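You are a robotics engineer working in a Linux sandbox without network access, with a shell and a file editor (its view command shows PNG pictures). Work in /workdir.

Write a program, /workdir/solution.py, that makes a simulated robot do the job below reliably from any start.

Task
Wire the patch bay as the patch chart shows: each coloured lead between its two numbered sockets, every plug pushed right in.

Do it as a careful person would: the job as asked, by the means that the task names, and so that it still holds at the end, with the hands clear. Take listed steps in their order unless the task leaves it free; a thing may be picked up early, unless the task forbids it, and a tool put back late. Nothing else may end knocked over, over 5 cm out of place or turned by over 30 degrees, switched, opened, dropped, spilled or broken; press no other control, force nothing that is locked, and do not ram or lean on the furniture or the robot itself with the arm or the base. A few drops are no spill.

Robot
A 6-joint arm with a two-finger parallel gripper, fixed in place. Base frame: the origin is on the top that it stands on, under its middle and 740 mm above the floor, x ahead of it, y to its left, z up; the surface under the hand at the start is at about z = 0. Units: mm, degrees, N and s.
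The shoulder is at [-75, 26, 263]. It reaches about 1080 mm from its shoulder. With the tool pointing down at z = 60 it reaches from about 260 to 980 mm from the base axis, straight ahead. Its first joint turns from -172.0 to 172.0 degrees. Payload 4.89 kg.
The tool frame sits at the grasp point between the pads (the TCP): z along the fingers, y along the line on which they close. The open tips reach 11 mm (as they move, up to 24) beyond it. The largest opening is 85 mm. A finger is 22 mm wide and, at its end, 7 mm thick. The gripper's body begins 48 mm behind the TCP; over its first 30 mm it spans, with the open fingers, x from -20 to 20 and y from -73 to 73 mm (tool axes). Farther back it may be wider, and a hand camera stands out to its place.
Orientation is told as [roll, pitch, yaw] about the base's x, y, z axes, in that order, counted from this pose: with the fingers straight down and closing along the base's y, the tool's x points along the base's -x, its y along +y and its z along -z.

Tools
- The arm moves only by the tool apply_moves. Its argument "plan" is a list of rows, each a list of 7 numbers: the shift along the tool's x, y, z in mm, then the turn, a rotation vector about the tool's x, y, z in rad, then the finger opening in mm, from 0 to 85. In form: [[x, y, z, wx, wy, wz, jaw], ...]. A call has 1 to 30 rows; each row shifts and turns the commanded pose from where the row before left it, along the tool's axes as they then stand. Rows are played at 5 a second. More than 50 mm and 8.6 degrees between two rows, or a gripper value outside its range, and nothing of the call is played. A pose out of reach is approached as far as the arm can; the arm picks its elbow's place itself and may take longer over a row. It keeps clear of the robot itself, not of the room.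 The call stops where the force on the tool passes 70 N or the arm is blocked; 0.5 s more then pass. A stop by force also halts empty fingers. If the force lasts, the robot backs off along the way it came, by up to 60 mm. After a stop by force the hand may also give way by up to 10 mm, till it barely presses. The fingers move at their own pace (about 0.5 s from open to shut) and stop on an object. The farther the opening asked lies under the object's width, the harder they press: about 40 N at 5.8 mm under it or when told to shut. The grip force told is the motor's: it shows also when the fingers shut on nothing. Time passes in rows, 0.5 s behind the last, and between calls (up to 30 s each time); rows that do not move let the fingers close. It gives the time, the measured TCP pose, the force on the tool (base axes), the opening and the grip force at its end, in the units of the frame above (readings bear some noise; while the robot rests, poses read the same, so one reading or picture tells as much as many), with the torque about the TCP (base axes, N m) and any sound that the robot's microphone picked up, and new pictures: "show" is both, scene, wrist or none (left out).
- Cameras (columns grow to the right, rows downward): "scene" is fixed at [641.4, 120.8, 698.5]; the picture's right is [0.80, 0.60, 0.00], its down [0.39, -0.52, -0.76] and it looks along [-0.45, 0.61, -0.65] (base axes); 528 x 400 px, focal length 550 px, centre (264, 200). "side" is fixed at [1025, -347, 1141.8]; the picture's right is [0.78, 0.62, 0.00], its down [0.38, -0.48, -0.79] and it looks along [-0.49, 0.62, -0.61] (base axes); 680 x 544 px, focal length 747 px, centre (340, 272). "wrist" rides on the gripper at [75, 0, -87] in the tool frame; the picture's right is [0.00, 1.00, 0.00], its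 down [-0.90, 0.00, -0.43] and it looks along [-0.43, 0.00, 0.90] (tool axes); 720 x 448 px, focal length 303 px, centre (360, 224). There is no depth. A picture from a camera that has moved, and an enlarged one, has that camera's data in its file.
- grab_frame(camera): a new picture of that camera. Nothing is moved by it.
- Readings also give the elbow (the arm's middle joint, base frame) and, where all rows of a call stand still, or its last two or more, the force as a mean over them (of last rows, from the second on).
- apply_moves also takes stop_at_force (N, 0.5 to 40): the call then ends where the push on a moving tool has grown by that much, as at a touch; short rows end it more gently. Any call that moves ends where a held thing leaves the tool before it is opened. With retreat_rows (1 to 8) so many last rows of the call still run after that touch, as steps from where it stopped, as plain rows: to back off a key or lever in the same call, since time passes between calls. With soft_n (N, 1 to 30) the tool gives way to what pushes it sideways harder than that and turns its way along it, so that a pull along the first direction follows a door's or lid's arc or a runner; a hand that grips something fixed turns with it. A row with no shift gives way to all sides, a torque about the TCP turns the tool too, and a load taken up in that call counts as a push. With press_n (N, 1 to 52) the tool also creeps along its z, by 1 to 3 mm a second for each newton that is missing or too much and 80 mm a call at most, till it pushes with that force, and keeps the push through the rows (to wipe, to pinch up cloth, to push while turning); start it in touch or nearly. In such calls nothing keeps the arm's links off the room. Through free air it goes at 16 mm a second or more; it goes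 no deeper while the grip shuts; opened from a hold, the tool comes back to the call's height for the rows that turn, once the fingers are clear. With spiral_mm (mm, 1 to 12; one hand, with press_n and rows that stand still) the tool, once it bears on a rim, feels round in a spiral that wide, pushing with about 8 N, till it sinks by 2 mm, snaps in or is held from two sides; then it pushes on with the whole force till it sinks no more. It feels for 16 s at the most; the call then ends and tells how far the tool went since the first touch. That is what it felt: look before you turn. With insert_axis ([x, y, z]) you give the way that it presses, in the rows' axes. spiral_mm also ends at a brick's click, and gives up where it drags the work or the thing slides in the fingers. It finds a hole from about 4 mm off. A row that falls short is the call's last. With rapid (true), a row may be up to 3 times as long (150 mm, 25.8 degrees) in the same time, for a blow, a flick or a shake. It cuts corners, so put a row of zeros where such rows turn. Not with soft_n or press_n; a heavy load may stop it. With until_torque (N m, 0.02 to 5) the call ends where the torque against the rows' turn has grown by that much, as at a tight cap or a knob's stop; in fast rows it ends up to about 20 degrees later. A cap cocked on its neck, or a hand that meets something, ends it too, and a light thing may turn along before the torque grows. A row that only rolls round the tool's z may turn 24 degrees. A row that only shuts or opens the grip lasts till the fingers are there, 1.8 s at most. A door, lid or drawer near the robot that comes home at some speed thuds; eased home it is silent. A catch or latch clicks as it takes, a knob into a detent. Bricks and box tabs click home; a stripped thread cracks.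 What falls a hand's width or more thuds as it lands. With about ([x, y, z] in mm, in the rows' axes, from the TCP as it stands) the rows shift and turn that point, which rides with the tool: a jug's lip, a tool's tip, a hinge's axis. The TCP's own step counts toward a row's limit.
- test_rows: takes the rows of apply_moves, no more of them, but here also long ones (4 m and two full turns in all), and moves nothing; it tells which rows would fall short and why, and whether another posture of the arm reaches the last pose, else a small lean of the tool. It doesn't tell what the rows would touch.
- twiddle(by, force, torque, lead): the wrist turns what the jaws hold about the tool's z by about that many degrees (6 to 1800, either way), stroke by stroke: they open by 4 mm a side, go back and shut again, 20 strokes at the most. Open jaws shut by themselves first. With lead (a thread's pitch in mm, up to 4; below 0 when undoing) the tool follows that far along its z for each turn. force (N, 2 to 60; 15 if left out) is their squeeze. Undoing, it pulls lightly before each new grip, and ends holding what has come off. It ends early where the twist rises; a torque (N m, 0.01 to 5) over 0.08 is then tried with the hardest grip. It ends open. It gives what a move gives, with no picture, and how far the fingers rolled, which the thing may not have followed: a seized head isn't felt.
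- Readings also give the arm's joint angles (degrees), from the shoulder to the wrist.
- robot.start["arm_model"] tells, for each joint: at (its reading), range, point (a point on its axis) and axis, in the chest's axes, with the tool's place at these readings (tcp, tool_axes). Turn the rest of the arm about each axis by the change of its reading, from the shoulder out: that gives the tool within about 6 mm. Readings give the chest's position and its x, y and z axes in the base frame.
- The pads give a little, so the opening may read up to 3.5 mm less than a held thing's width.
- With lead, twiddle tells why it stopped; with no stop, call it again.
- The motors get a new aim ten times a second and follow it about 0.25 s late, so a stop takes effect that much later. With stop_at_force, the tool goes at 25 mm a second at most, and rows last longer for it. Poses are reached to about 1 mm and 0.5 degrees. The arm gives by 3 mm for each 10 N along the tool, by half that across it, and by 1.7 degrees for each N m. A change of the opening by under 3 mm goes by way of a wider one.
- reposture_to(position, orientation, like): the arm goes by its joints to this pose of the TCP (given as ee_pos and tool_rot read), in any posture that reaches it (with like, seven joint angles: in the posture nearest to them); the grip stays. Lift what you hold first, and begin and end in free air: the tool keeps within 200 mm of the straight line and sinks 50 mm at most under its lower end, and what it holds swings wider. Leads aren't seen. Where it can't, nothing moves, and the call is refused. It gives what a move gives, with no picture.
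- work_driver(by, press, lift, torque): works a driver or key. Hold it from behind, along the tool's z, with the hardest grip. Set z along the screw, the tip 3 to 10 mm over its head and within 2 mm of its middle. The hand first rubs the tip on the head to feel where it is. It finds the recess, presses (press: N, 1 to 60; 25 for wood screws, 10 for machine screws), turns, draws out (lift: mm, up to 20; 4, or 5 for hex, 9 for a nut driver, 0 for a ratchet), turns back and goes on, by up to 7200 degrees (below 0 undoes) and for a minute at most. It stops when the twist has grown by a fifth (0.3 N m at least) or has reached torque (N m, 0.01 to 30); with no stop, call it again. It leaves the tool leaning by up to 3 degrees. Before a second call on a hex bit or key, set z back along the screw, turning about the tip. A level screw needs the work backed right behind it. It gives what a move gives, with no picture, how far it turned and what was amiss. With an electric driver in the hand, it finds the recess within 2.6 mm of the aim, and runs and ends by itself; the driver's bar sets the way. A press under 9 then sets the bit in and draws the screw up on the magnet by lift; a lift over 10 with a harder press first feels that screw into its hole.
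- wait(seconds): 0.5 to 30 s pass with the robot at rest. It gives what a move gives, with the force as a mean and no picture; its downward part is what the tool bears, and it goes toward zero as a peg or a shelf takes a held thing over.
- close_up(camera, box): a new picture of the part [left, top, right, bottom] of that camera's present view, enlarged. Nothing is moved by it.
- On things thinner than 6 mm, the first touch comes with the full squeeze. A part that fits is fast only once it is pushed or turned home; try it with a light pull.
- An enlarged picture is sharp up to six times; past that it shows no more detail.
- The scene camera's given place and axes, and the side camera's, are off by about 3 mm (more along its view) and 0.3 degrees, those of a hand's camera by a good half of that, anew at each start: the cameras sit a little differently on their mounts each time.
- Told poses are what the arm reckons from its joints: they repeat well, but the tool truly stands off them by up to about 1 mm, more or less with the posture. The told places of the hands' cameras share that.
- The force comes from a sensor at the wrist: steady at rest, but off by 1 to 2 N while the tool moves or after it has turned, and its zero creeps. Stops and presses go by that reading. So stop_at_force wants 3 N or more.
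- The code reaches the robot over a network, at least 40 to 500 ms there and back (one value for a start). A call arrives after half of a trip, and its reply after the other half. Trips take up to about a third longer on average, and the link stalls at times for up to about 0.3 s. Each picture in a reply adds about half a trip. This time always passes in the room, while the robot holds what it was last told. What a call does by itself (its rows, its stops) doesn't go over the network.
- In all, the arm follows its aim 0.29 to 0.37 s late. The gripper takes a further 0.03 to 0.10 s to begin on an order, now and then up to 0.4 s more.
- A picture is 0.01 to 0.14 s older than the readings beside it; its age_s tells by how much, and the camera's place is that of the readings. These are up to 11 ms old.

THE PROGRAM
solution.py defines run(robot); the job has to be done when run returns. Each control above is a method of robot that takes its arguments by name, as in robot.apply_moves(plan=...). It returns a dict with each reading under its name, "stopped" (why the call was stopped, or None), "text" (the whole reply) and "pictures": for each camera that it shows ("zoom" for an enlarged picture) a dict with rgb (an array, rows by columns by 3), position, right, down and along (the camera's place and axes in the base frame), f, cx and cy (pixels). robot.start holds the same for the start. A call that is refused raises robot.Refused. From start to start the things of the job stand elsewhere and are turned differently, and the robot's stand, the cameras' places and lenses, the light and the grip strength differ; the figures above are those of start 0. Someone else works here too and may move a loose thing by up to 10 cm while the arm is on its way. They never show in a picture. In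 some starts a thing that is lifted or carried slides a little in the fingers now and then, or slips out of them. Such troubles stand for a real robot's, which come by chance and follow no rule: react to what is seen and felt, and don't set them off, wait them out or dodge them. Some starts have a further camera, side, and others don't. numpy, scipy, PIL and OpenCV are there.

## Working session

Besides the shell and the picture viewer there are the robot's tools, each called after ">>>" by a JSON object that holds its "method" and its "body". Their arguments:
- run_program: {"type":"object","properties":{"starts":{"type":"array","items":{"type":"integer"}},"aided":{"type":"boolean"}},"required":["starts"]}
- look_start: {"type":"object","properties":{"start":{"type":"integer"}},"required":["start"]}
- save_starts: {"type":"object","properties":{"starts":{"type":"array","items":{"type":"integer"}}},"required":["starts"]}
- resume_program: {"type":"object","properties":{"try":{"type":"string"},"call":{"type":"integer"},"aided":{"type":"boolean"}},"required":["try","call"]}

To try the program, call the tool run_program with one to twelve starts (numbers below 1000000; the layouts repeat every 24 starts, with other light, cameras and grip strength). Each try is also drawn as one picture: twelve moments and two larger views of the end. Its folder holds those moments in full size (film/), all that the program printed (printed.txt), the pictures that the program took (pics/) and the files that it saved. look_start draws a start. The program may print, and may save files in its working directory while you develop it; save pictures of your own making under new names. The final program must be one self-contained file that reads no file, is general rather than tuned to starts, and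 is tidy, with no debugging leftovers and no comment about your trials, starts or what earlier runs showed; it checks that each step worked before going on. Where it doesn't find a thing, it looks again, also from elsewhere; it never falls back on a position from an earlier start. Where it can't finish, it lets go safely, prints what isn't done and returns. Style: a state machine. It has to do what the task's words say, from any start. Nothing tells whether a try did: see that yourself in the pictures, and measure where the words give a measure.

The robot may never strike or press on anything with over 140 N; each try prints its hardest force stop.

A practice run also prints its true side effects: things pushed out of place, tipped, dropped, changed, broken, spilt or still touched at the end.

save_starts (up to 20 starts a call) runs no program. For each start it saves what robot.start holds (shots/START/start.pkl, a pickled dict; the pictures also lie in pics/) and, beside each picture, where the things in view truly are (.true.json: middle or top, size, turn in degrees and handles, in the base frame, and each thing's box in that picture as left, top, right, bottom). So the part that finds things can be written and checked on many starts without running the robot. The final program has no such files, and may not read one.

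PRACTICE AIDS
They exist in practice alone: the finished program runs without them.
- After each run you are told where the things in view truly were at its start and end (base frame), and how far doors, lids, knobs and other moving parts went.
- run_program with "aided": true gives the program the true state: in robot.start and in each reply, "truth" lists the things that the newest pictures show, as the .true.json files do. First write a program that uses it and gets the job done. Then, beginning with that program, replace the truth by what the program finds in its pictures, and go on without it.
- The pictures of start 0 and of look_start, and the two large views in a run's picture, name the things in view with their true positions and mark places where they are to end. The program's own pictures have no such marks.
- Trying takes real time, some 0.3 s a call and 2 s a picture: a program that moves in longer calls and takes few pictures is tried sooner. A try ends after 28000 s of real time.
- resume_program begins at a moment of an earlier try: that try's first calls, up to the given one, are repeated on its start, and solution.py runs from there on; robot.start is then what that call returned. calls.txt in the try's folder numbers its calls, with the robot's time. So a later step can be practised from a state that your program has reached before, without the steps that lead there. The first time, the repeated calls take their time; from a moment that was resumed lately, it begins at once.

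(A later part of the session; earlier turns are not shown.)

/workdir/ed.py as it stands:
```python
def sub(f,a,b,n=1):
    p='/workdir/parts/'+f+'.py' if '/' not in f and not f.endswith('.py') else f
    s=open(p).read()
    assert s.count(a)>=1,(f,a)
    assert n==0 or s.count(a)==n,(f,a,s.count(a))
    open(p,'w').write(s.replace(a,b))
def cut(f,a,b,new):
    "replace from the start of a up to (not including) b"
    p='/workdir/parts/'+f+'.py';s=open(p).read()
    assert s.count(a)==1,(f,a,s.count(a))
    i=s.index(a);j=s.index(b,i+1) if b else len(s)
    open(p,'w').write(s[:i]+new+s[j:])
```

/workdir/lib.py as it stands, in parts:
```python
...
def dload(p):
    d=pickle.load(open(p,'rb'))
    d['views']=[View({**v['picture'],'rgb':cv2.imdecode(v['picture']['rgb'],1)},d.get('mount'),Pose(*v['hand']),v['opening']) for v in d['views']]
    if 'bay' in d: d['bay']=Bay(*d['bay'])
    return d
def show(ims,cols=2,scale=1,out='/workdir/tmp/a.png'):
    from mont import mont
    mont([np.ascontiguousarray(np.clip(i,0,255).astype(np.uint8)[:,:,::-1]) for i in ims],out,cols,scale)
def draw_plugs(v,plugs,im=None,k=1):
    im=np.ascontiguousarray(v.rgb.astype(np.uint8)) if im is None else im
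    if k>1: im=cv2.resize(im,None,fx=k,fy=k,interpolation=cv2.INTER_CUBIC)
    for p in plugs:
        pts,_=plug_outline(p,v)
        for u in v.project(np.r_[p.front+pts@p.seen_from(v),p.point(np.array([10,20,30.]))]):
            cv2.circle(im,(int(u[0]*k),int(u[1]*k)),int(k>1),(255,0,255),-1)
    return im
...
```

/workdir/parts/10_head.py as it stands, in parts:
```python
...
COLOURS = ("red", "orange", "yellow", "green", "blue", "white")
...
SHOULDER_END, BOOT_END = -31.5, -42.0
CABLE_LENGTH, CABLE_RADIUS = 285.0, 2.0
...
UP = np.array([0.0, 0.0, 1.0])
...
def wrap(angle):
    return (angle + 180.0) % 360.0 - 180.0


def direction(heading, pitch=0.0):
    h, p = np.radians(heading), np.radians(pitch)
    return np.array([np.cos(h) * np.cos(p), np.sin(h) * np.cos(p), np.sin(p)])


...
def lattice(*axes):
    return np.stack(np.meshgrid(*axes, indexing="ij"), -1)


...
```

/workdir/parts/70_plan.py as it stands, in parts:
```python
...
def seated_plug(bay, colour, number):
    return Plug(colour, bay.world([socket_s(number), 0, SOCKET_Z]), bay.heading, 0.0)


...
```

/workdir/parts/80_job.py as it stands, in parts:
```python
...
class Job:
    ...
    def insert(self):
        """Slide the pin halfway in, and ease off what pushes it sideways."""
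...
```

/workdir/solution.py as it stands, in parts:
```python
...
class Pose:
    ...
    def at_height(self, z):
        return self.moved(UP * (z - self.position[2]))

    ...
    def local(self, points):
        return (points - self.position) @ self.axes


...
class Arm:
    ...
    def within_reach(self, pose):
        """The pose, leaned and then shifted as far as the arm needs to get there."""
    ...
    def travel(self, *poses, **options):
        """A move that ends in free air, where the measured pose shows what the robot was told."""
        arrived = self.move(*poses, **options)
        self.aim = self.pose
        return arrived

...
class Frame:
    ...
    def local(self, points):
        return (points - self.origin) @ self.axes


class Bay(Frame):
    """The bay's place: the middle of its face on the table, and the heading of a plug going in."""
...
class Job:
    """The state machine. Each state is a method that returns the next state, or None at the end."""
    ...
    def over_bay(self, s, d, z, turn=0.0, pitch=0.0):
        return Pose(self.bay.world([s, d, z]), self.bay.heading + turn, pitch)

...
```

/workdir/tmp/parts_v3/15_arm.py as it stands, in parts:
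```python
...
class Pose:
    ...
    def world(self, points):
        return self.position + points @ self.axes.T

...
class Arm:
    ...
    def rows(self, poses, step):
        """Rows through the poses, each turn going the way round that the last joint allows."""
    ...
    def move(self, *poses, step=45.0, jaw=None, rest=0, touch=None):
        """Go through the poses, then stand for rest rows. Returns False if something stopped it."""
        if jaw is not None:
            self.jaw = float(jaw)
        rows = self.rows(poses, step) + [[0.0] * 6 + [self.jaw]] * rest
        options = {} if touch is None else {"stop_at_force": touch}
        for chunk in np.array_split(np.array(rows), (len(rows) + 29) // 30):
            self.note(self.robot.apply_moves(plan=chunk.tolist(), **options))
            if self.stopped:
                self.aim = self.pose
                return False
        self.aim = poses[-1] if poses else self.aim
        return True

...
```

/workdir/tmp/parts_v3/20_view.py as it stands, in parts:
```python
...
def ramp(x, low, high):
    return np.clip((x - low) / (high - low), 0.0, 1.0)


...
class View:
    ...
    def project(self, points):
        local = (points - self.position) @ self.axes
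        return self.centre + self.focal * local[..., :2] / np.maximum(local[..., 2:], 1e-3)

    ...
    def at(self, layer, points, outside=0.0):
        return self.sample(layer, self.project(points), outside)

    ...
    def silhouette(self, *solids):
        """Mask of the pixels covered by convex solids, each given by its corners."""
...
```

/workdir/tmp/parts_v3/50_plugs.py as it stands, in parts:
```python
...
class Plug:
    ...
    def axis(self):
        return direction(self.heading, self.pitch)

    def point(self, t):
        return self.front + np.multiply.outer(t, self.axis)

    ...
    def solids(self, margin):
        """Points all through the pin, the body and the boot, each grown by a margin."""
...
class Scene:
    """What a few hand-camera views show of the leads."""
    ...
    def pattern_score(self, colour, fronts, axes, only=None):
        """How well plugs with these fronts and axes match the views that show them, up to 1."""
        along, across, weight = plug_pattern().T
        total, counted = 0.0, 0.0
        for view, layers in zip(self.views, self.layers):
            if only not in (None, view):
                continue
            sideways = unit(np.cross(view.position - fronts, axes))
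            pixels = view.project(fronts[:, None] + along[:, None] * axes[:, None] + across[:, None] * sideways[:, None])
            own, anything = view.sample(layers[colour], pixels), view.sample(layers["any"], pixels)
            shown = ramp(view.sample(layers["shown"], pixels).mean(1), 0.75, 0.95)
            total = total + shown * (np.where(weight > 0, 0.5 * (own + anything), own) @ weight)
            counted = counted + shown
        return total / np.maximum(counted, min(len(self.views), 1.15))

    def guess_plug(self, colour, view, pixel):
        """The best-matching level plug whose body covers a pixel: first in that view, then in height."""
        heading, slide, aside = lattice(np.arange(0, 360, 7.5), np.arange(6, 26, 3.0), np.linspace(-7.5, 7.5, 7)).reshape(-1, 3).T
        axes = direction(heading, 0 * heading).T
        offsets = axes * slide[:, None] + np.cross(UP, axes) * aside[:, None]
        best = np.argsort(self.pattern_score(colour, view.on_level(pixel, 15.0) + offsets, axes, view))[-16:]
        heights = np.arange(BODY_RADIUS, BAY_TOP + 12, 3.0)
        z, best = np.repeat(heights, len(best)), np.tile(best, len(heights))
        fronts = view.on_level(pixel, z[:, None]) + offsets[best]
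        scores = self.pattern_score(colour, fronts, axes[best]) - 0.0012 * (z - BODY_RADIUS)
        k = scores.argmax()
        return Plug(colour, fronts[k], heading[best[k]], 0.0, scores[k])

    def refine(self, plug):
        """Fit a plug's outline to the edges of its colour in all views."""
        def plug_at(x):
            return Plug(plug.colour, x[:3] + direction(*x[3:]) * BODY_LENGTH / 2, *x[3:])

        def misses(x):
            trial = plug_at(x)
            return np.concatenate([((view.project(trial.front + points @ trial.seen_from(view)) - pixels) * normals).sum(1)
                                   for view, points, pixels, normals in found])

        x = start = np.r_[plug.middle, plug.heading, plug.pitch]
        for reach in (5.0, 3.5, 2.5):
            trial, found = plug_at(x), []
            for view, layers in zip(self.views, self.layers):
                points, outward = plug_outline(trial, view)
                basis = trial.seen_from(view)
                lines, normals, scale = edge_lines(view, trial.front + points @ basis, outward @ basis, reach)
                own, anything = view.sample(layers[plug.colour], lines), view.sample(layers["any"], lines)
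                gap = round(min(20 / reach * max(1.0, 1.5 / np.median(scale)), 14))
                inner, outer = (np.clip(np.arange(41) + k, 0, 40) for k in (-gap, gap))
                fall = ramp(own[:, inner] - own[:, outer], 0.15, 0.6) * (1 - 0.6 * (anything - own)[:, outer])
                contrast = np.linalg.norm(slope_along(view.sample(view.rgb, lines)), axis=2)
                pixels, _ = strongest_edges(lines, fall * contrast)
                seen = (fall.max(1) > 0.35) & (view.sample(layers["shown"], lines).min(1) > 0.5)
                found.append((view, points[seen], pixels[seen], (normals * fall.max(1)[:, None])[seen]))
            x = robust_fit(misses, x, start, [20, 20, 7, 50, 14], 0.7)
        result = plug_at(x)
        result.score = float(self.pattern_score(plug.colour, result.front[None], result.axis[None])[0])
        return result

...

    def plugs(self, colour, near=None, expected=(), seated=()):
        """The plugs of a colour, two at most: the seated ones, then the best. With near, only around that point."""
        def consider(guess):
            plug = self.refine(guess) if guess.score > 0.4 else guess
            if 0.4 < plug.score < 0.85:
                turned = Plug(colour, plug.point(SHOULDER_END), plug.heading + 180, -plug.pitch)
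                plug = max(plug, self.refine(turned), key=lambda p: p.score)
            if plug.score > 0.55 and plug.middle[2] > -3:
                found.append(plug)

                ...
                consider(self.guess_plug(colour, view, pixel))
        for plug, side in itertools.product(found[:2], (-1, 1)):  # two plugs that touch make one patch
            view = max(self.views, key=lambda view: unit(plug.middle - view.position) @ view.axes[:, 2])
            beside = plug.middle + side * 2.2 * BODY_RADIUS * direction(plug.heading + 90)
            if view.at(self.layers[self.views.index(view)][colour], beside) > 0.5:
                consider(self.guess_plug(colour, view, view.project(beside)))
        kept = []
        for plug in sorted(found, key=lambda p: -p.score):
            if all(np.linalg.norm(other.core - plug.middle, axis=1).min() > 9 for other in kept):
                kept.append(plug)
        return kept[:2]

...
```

View /workdir/runs/016_start10/film.png

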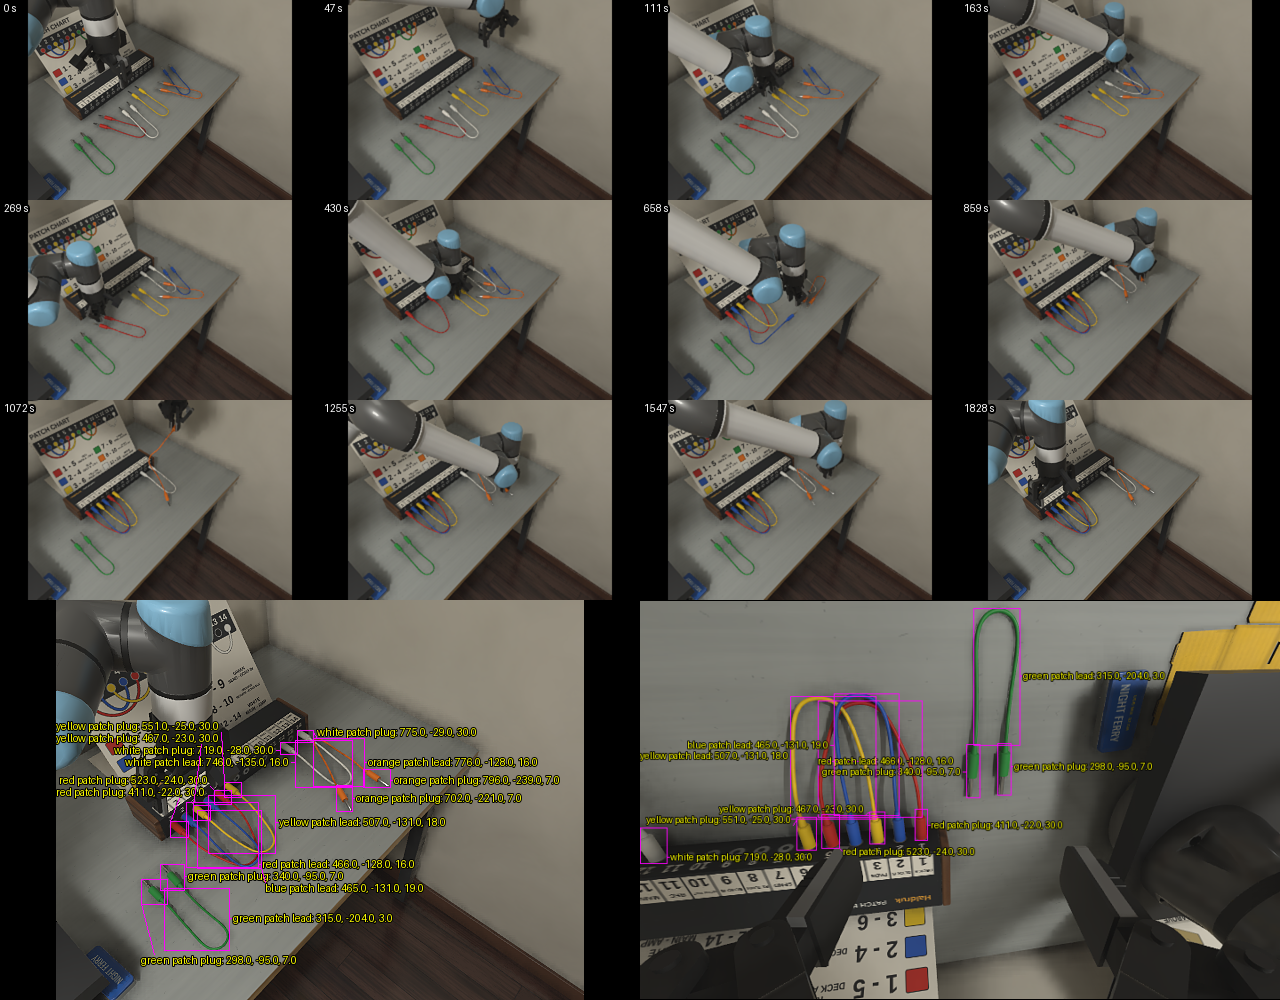

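```bash
cd /workdir && python3 - <<'EOF'
from lib import *
d=dload('runs/016_start10/d045_close.pkl');print(d['bay'].origin,d['bay'].heading)
b=d['bay']
open('tmp/exp.py','w').write('''
def run(robot):
    job=Job(robot);arm=job.arm;job.bay=Bay(%f,%f,%f)
    a=job.over_bay(200,170,120,158);b=job.over_bay(200,90,410)
    arm.travel(a.at_height(200),jaw=14);arm.travel(a,rest=2);print(arm.force,arm.wrist)
    print(arm.travel(arm.within_reach(b),step=22,rest=2,touch=8),arm.stopped,arm.force,arm.wrist,job.bay.local(arm.pose.position))
    arm.travel(a,rest=2)
    for k in range(1,13):
        u=k/12;arm.travel(job.over_bay(200,170-80*u,120+290*u,158-(-202)*u),step=22,touch=8);print(k,arm.force,round(arm.wrist),job.bay.local(arm.pose.position).round(),(arm.stopped or '')[:30])
'''%(*b.origin[:2],b.heading))
EOF
cat parts/*.py | grep -v '#DEV' | cat - tmp/exp.py > solution.py
```

```text
[594.01 -21.95   0.  ] 88.95436715578461
```

>>> {"method": "run_program", "body": {"starts": [10], "aided": true}}

```text
start 10: the program ran to its end; ended at 45 s after 16 calls; force stops 0; side effects: none; picture: runs/017_start10/film.png
truly, at the start (base frame, mm): green patch lead middle [317.0, -204.0, 3.0]; green patch plug middle [298.0, -95.0, 7.0], turned -1.0 degrees; green patch plug middle [340.0, -95.0, 7.0], turned -1.0 degrees; red patch lead middle [476.0, -189.0, 3.0]; red patch plug middle [415.0, -97.0, 7.0], turned 23.0 degrees; red patch plug middle [453.0, -80.0, 7.0], turned 23.0 degrees; white patch lead middle [528.0, -225.0, 5.0]; white patch plug middle [520.0, -115.0, 7.0], turned -5.0 degrees; white patch plug middle [560.0, -119.0, 7.0], turned -7.0 degrees; yellow patch lead middle [630.0, -188.0, 3.0]; yellow patch plug middle [611.0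, -79.0, 7.0], turned -1.0 degrees; yellow patch plug middle [653.0, -80.0, 7.0], turned -1.0 degrees; orange patch lead middle [779.0, -244.0, 3.0]; orange patch plug middle [715.0, -153.0, 7.0], turned 24.0 degrees; orange patch plug middle [754.0, -136.0, 7.0], turned 24.0 degrees; blue patch lead middle [795.0, -191.0, 5.0]
truly, at the end (base frame, mm): green patch lead middle [317.0, -204.0, 3.0]; green patch plug middle [298.0, -95.0, 7.0], turned -1.0 degrees; green patch plug middle [340.0, -95.0, 7.0], turned -1.0 degrees; red patch lead middle [476.0, -189.0, 3.0]; red patch plug middle [415.0, -97.0, 7.0], turned 23.0 degrees; red patch plug middle [453.0, -80.0, 7.0], turned 23.0 degrees; white patch lead middle [528.0, -225.0, 5.0]; white patch plug middle [520.0, -115.0, 7.0], turned -5.0 degrees; white patch plug middle [560.0, -119.0, 7.0], turned -7.0 degrees; yellow patch lead middle [630.0, -188.0, 3.0]; yellow patch plug middle [611.0, -79.0, 7.0], turned -1.0 degrees; yellow patch plug middle [653.0, -80.0, 7.0], turned -1.0 degrees; orange patch lead middle [779.0, -244.0, 3.0]; orange patch plug middle [715.0, -153.0, 7.0], turned 24.0 degrees; orange patch plug middle [754.0, -136.0, 7.0], turned 24.0 degrees; blue patch lead middle [795.0, -191.0, 5.0]
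[-3.97 -3.69 -4.66] 87.7
False stopped in row 16: the force on the tool changed by as much as was asked; the commanded pose now lies on the row's line, as far along as the tool got [4.1 3.4 4.8] -26.0 [200.35990144 122.8160907  288.2       ]
1 [ 1.4  0.4 -0.3] 72 [200. 164. 144.] 
2 [0.  0.2 0. ] 55 [200. 156. 168.] 
3 [0.4 0.4 0.4] 39 [200. 149. 192.] 
4 [0.6 0.8 1.4] 22 [200. 144. 216.] 
5 [ 1.4  0.3 -0.3] 6 [200. 136. 241.] 
6 [-0.8  0.1  0.5] -10 [200. 130. 265.] 
7 [1.2 1.2 1.6] -27 [201. 124. 289.] 
8 [ 0.1  0.9 -0.1] -43 [199. 116. 314.] 
9 [ 2.  -0.2  1.1] -59 [201. 110. 337.] 
10 [-0.4  0.3  0.2] -76 [200. 104. 362.] 
11 [-0.6  0.6  0.6] -92 [200.  96. 385.] 
12 [ 0.7 -0.1  0.6] -108 [199.  90. 410.]
```

View /workdir/runs/016_start10/film/08_1072s.png

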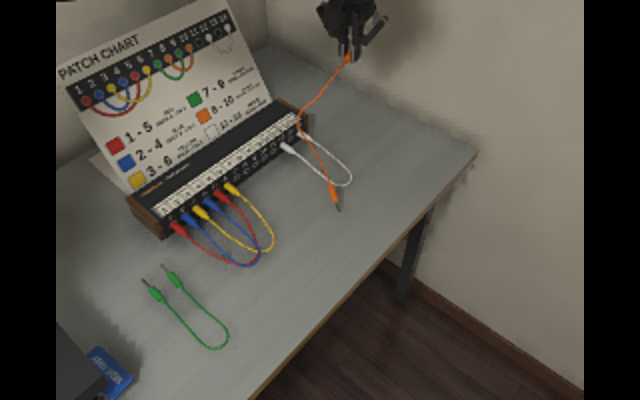

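```bash
cd /workdir
cat > tmp/e2.py <<'EOF'
import sys; sys.path.insert(0,'/workdir')
from ed import *
sub('15_arm','''        rows = self.rows(poses, step) + [[0.0] * 6 + [self.jaw]] * rest
        options = {} if touch is None else {"stop_at_force": touch}
        for chunk in np.array_split(np.array(rows), (len(rows) + 29) // 30):
''','''        rows = np.array(self.rows(poses, step) + [[0.0] * 6 + [self.jaw]] * rest)
        options, calls = {}, np.arange(len(rows)) * ((len(rows) + 29) // 30) // len(rows)
        if touch:  # the force reading drifts while the tool turns, so one such call turns it only a little
            options = {"stop_at_force": touch}
            calls = calls + np.cumsum(np.linalg.norm(rows[:, 3:6], axis=1)) // np.radians(35)
        for chunk in np.split(rows, np.flatnonzero(np.diff(calls)) + 1):
''')
sub('50_plugs','''            total = total + shown * (np.where(weight > 0, 0.5 * (own + anything), own) @ weight)
''','''            printed = ramp(anything[:, weight < 0].mean(1), 0.6, 0.9)  # lettering has colour all round it
            total = total + shown * (np.where(weight > 0, 0.5 * (own + anything), own) @ weight - 0.4 * printed)
''')
sub('50_plugs','''    def plugs(self, colour, near=None''','''    def set_aside(self, plug):
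        """Take a known plug out of its colour's layer, so that its partner stands out even right under it."""
        for view, layers in zip(self.views, self.layers):
            layers[plug.colour] *= ~view.silhouette(*plug.solids(margin=1.2))

    def plugs(self, colour, near=None''')
sub('50_plugs','''            if all(np.linalg.norm(other.core - plug.middle, axis=1).min() > 9 for other in kept):''',
'''            if all(9 < np.linalg.norm(other.core - plug.middle, axis=1).min() < CABLE_LENGTH + 40 for other in kept):''')
EOF
python3 tmp/e2.py; cat > vs.py <<'EOF'
from lib import *
# view a saved survey/close with detections: vs.py file [scale]
def detect(d):
    S=Scene(d['views'],d['bay']);b=d['bay'];H=d['home']
    for n,c in H.items(): S.set_aside(seated_plug(b,c,n))
    return S,[p for c in COLOURS for p in S.plugs(c,expected=[seated_plug(b,c,n) for n in d['chart'][c] if n not in H],seated=[seated_plug(b,c,n) for n in d['chart'][c] if n in H]) if p.score<2]
def fmt(b,P): return ' '.join('%s(%.0f,%.0f,%.0f h%.0f p%.0f %.2f)'%(p.colour[0],*b.local(p.front),wrap(p.heading-b.heading),p.pitch,p.score) for p in P)
if __name__=='__main__':
    for f in sorted(glob.glob(sys.argv[1])):
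        d=dload(f);S,P=detect(d);print(f[5:],fmt(d['bay'],[p for p in P if p.score>0]))
    show([draw_plugs(v,[p for p in P if p.score>0]) for v in d['views'][-4:]],2,float(sys.argv[2]) if len(sys.argv)>2 else .8)
EOF
python3 vs.py 'runs/016_start14/d0[45]*_[sc]*.pkl'; python3 vs.py 'runs/015_start9/d02[0-6]*_[sc]*.pkl'; grep -A3 -B3 "14, None, 'T0" runs/016_start14/log.txt | cut -c1-200
```

```text
016_start14/d042_survey.pkl g(-251,73,7 h-13 p-1 0.81) g(-210,82,7 h-16 p1 0.74) w(180,19,7 h18 p-14 0.62)
016_start14/d043_close.pkl g(-209,81,6 h-14 p-1 0.80) g(-251,72,6 h-14 p-1 0.78)
016_start14/d044_close.pkl g(-250,72,6 h-14 p-2 0.78) g(-209,81,6 h-15 p-3 0.78)
016_start14/d045_close.pkl g(-209,81,6 h-14 p-0 0.80) g(-251,72,6 h-13 p-1 0.79)
016_start14/d046_survey.pkl g(-250,74,7 h-14 p1 0.80) g(-209,83,7 h-16 p-0 0.74) w(188,54,20 h-174 p28 0.61)
016_start14/d047_close.pkl 
016_start14/d048_survey.pkl g(-250,74,8 h-14 p1 0.79) g(-210,83,7 h-15 p-1 0.73) w(188,51,18 h-171 p27 0.57)
016_start14/d049_close.pkl 
016_start14/d050_survey.pkl g(-251,73,6 h-13 p-1 0.80) g(-210,82,6 h-16 p-0 0.73) w(180,29,14 h36 p7 0.63)
016_start14/d051_close.pkl 
016_start14/d052_survey.pkl g(-251,74,8 h-14 p0 0.80) g(-209,83,7 h-16 p1 0.74) w(180,17,16 h19 p9 0.63)
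016_start14/d053_close.pkl 
016_start14/d054_survey.pkl g(-250,73,9 h-15 p5 0.79) g(-210,82,7 h-16 p2 0.74) w(188,55,21 h-175 p30 0.66)
016_start14/d055_close.pkl 
016_start14/d056_survey.pkl g(-251,73,7 h-13 p1 0.80) g(-210,82,7 h-16 p1 0.73) w(180,19,7 h17 p-16 0.63)
016_start14/d057_close.pkl 
016_start14/d058_survey.pkl g(-250,74,8 h-13 p1 0.81) g(-210,83,7 h-16 p1 0.73) w(188,55,21 h-173 p29 0.67)
016_start14/d059_close.pkl 
015_start9/d020_survey.pkl r(-146,72,7 h4 p0 1.00) r(-104,69,7 h3 p-0 1.00) o(231,86,6 h5 p-2 0.99) o(189,91,6 h6 p-1 0.98) y(116,104,6 h1 p-4 0.94) y(55,92,6 h3 p-1 0.94) g(26,27,6 h35 p-10 0.63) b(308,18,6 h-31 p-1 0.92) b(272,-4,5 h-31 p-3 0.89)
015_start9/d021_close.pkl r(-146,73,6 h7 p-3 0.99) r(-104,69,7 h4 p-1 0.96) g(24,25,6 h36 p-7 0.70)
015_start9/d022_close.pkl r(-146,73,7 h6 p-2 0.99) r(-104,69,7 h5 p-1 0.96) g(24,25,7 h36 p-7 0.70)
015_start9/d023_survey.pkl r(-104,69,6 h4 p-1 1.00) r(-146,72,7 h3 p0 1.00) o(231,86,6 h6 p-2 1.00) o(189,91,6 h6 p-1 0.98) y(60,95,7 h4 p-0 0.99) y(116,104,6 h2 p-4 0.93) g(22,22,6 h42 p-2 0.72) b(307,18,6 h-31 p-2 0.91) b(271,-4,6 h-32 p-3 0.90)
015_start9/d024_close.pkl r(-146,73,6 h6 p-2 0.99) r(-104,70,7 h5 p-1 0.96) g(22,23,6 h43 p0 0.68)
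015_start9/d025_survey.pkl r(-104,69,7 h4 p-0 1.00) r(-146,72,7 h3 p0 1.00) o(231,87,6 h5 p-2 1.00) o(189,91,6 h5 p-2 0.98) y(61,94,6 h4 p-0 0.95) y(116,104,7 h3 p-3 0.93) g(22,22,6 h43 p-1 0.72) b(307,18,6 h-31 p-2 0.93) b(271,-3,6 h-32 p-3 0.91)
015_start9/d026_close.pkl r(-145,72,7 h5 p-1 0.99) r(-103,69,7 h4 p-1 0.96) g(22,22,7 h44 p-1 0.66)
   r1:-0.0 r5:-0.0 o8:0.0 o10:0.0 y3:-0.0 y6:-0.0 g(-251,73 h-15) g(-210,82 h-16 0.74) b2:-0.0 b4:-0.0 w(-36,105 h26) w(-420,69,32 h-106 p5 0.63) 
CHOOSE t=739 cpu=82 call=334
  plan w6.4 g0.2
  errand ('w(-36,105 h26)', 14, None, 'T0>(108,35 h13)')
INSPECT t=741 cpu=84 call=334
  saved d039_close
  plug w(-36,105 h26)
```

```bash
cd /workdir && python3 vs.py 'runs/016_start14/d0[0-3]*_survey.pkl' | sed 's/ [rgbyo]([^)]*)//g'; cat > tmp/v2.py <<'EOF'
import sys; sys.path.insert(0,'/workdir')
from vs import *
ims=[]
for f,c in (('runs/016_start14/d038_survey.pkl',(-30,120,10)),('runs/016_start14/d042_survey.pkl',(182,40,10)),('runs/016_start14/d055_close.pkl',(182,40,10))):
    d=dload(f);S,P=detect(d)
    for v,L in zip(S.views,S.layers):
        u=v.project(d['bay'].world(c));h=60 if 'survey' in f else 90
        for im in (v.rgb*1.5,np.dstack([L['white']*255]*3)):
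            ims.append(cv2.resize(cv2.getRectSubPix(np.clip(im,0,255).astype(np.uint8),(2*h,2*h),tuple(map(float,u))),(240,240),interpolation=cv2.INTER_CUBIC))
show(ims,6)
EOF
python3 tmp/v2.py
```

```text
016_start14/d004_survey.pkl w(15,112,7 h-4 p-2 0.86) w(-27,108,7 h-2 p-1 0.78)
016_start14/d006_survey.pkl w(11,118,7 h2 p-2 0.85) w(-28,133,7 h2 p-2 0.79)
016_start14/d010_survey.pkl w(11,118,7 h2 p-2 0.85) w(-28,130,7 h5 p-2 0.78)
016_start14/d014_survey.pkl w(11,118,7 h2 p-1 0.84) w(-28,130,7 h5 p-2 0.79)
016_start14/d018_survey.pkl w(-2,83,7 h46 p-2 0.81) w(-28,116,7 h47 p-2 0.81)
016_start14/d022_survey.pkl w(-2,83,7 h46 p-3 0.82) w(-28,116,7 h47 p-3 0.82)
016_start14/d026_survey.pkl w(-2,83,7 h46 p-2 0.81) w(-28,116,7 h47 p-2 0.81)
016_start14/d030_survey.pkl w(-28,116,7 h47 p-2 0.81) w(-2,83,7 h46 p-2 0.81)
016_start14/d034_survey.pkl w(-14,139,8 h-154 p-0 0.75) w(2,93,6 h26 p-3 0.64)
016_start14/d038_survey.pkl w(-36,105,7 h26 p-3 0.86) w(16,120,8 h-151 p2 0.60)
```

View /workdir/tmp/a.png

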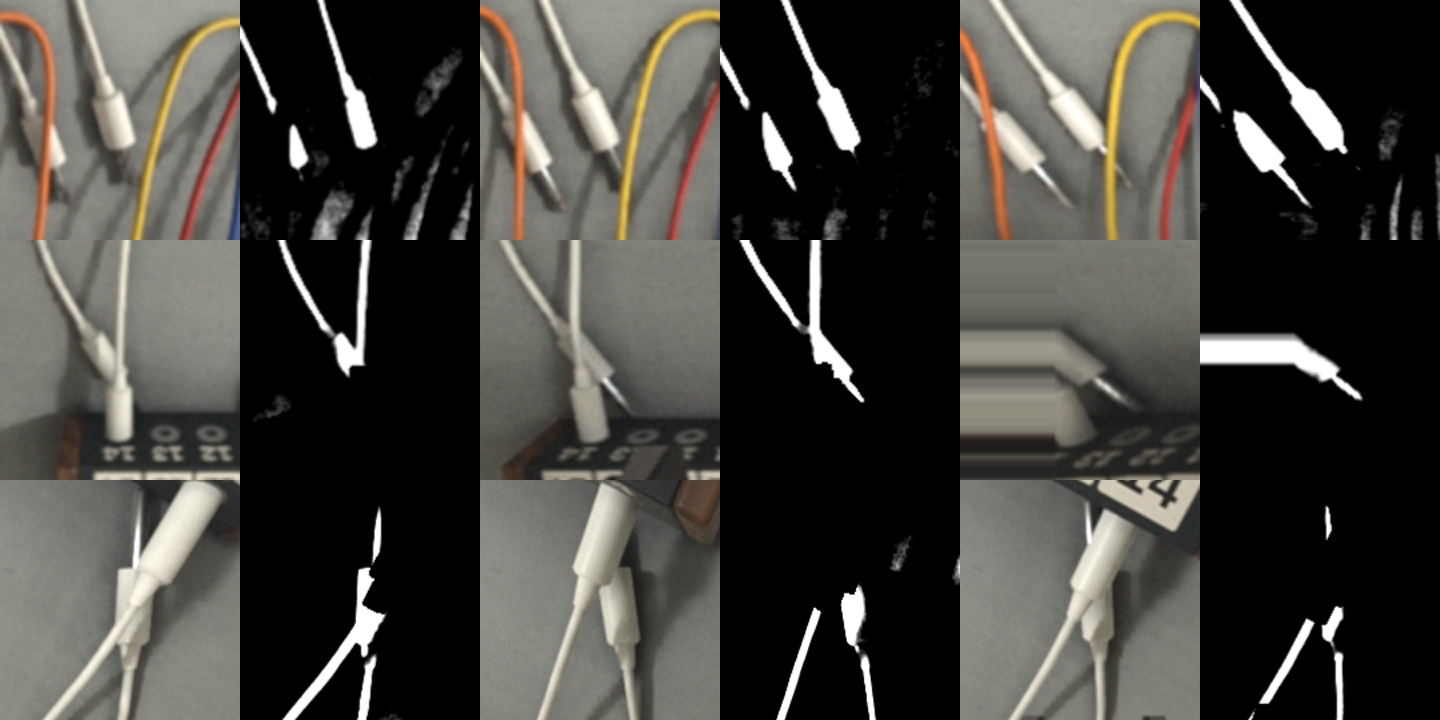

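```bash
cd /workdir && cat > tmp/e3.py <<'EOF'
import sys; sys.path.insert(0,'/workdir')
from ed import *
sub('50_plugs','''    def guess_plug(self''','''    def tail_score(self, plug):
        """How well a cable is seen to run on from a plug's boot, farther than a glinting pin would: 0 to 1."""
        run = np.arange(22, 50, 4.0)
        bends = lattice(np.linspace(-9, 9, 27), np.linspace(-3, 9, 7)).reshape(-1, 1, 2) @ [direction(plug.heading + 90), UP]
        points = plug.point(BOOT_END - run) + bends * run[:, None] ** 2 / 1000
        own, shown = (sum(view.at(layers[name], points).mean(1) for view, layers in zip(self.views, self.layers))
                      for name in (plug.colour, "shown"))
        return float(((own + 0.1) / (shown + 0.2)).max())

    def guess_plug(self''')
sub('50_plugs','''        result.score = float(self.pattern_score(plug.colour, result.front[None], result.axis[None])[0])
''','''        result.score = (float(self.pattern_score(plug.colour, result.front[None], result.axis[None])[0])
                        + 0.35 * (self.tail_score(result) - 0.6))
''')
sub('50_plugs','''            plug = self.refine(guess) if guess.score > 0.4 else guess
            if 0.4 < plug.score < 0.85:''','''            if guess.score < 0.38:
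                return
            plug = self.refine(guess)
            if plug.score < 0.9:''')
EOF
python3 tmp/e3.py;  python3 vs.py 'runs/016_start14/d0[345]*_[sc]*.pkl' | sed 's/ [rgbyo]([^)]*)//g'
```

```text
016_start14/d030_survey.pkl w(-2,83,7 h46 p-2 0.94) w(-28,116,7 h47 p-2 0.93)
016_start14/d031_close.pkl w(-1,83,7 h47 p-3 0.73)
016_start14/d034_survey.pkl w(-27,112,7 h25 p-1 0.81) w(2,93,6 h26 p-3 0.77)
016_start14/d035_close.pkl
016_start14/d038_survey.pkl w(-36,105,7 h26 p-3 0.98) w(1,93,6 h29 p-2 0.70)
016_start14/d039_close.pkl w(-36,105,7 h26 p-1 0.97) w(1,93,7 h28 p-1 0.75)
016_start14/d042_survey.pkl w(180,19,7 h18 p-14 0.58)
016_start14/d043_close.pkl
016_start14/d044_close.pkl
016_start14/d045_close.pkl
016_start14/d046_survey.pkl w(181,28,12 h33 p3 0.77)
016_start14/d047_close.pkl 
016_start14/d048_survey.pkl w(180,29,15 h34 p8 0.76)
016_start14/d049_close.pkl 
016_start14/d050_survey.pkl w(180,29,14 h36 p7 0.76)
016_start14/d051_close.pkl 
016_start14/d052_survey.pkl w(180,29,14 h35 p7 0.73)
016_start14/d053_close.pkl 
016_start14/d054_survey.pkl w(180,28,12 h31 p0 0.76)
016_start14/d055_close.pkl w(183,27,8 h31 p2 0.62)
016_start14/d056_survey.pkl w(180,19,7 h17 p-16 0.59)
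016_start14/d057_close.pkl w(182,26,7 h30 p-1 0.62)
016_start14/d058_survey.pkl w(183,27,7 h29 p-7 0.65)
016_start14/d059_close.pkl w(183,27,7 h30 p-0 0.60)
```

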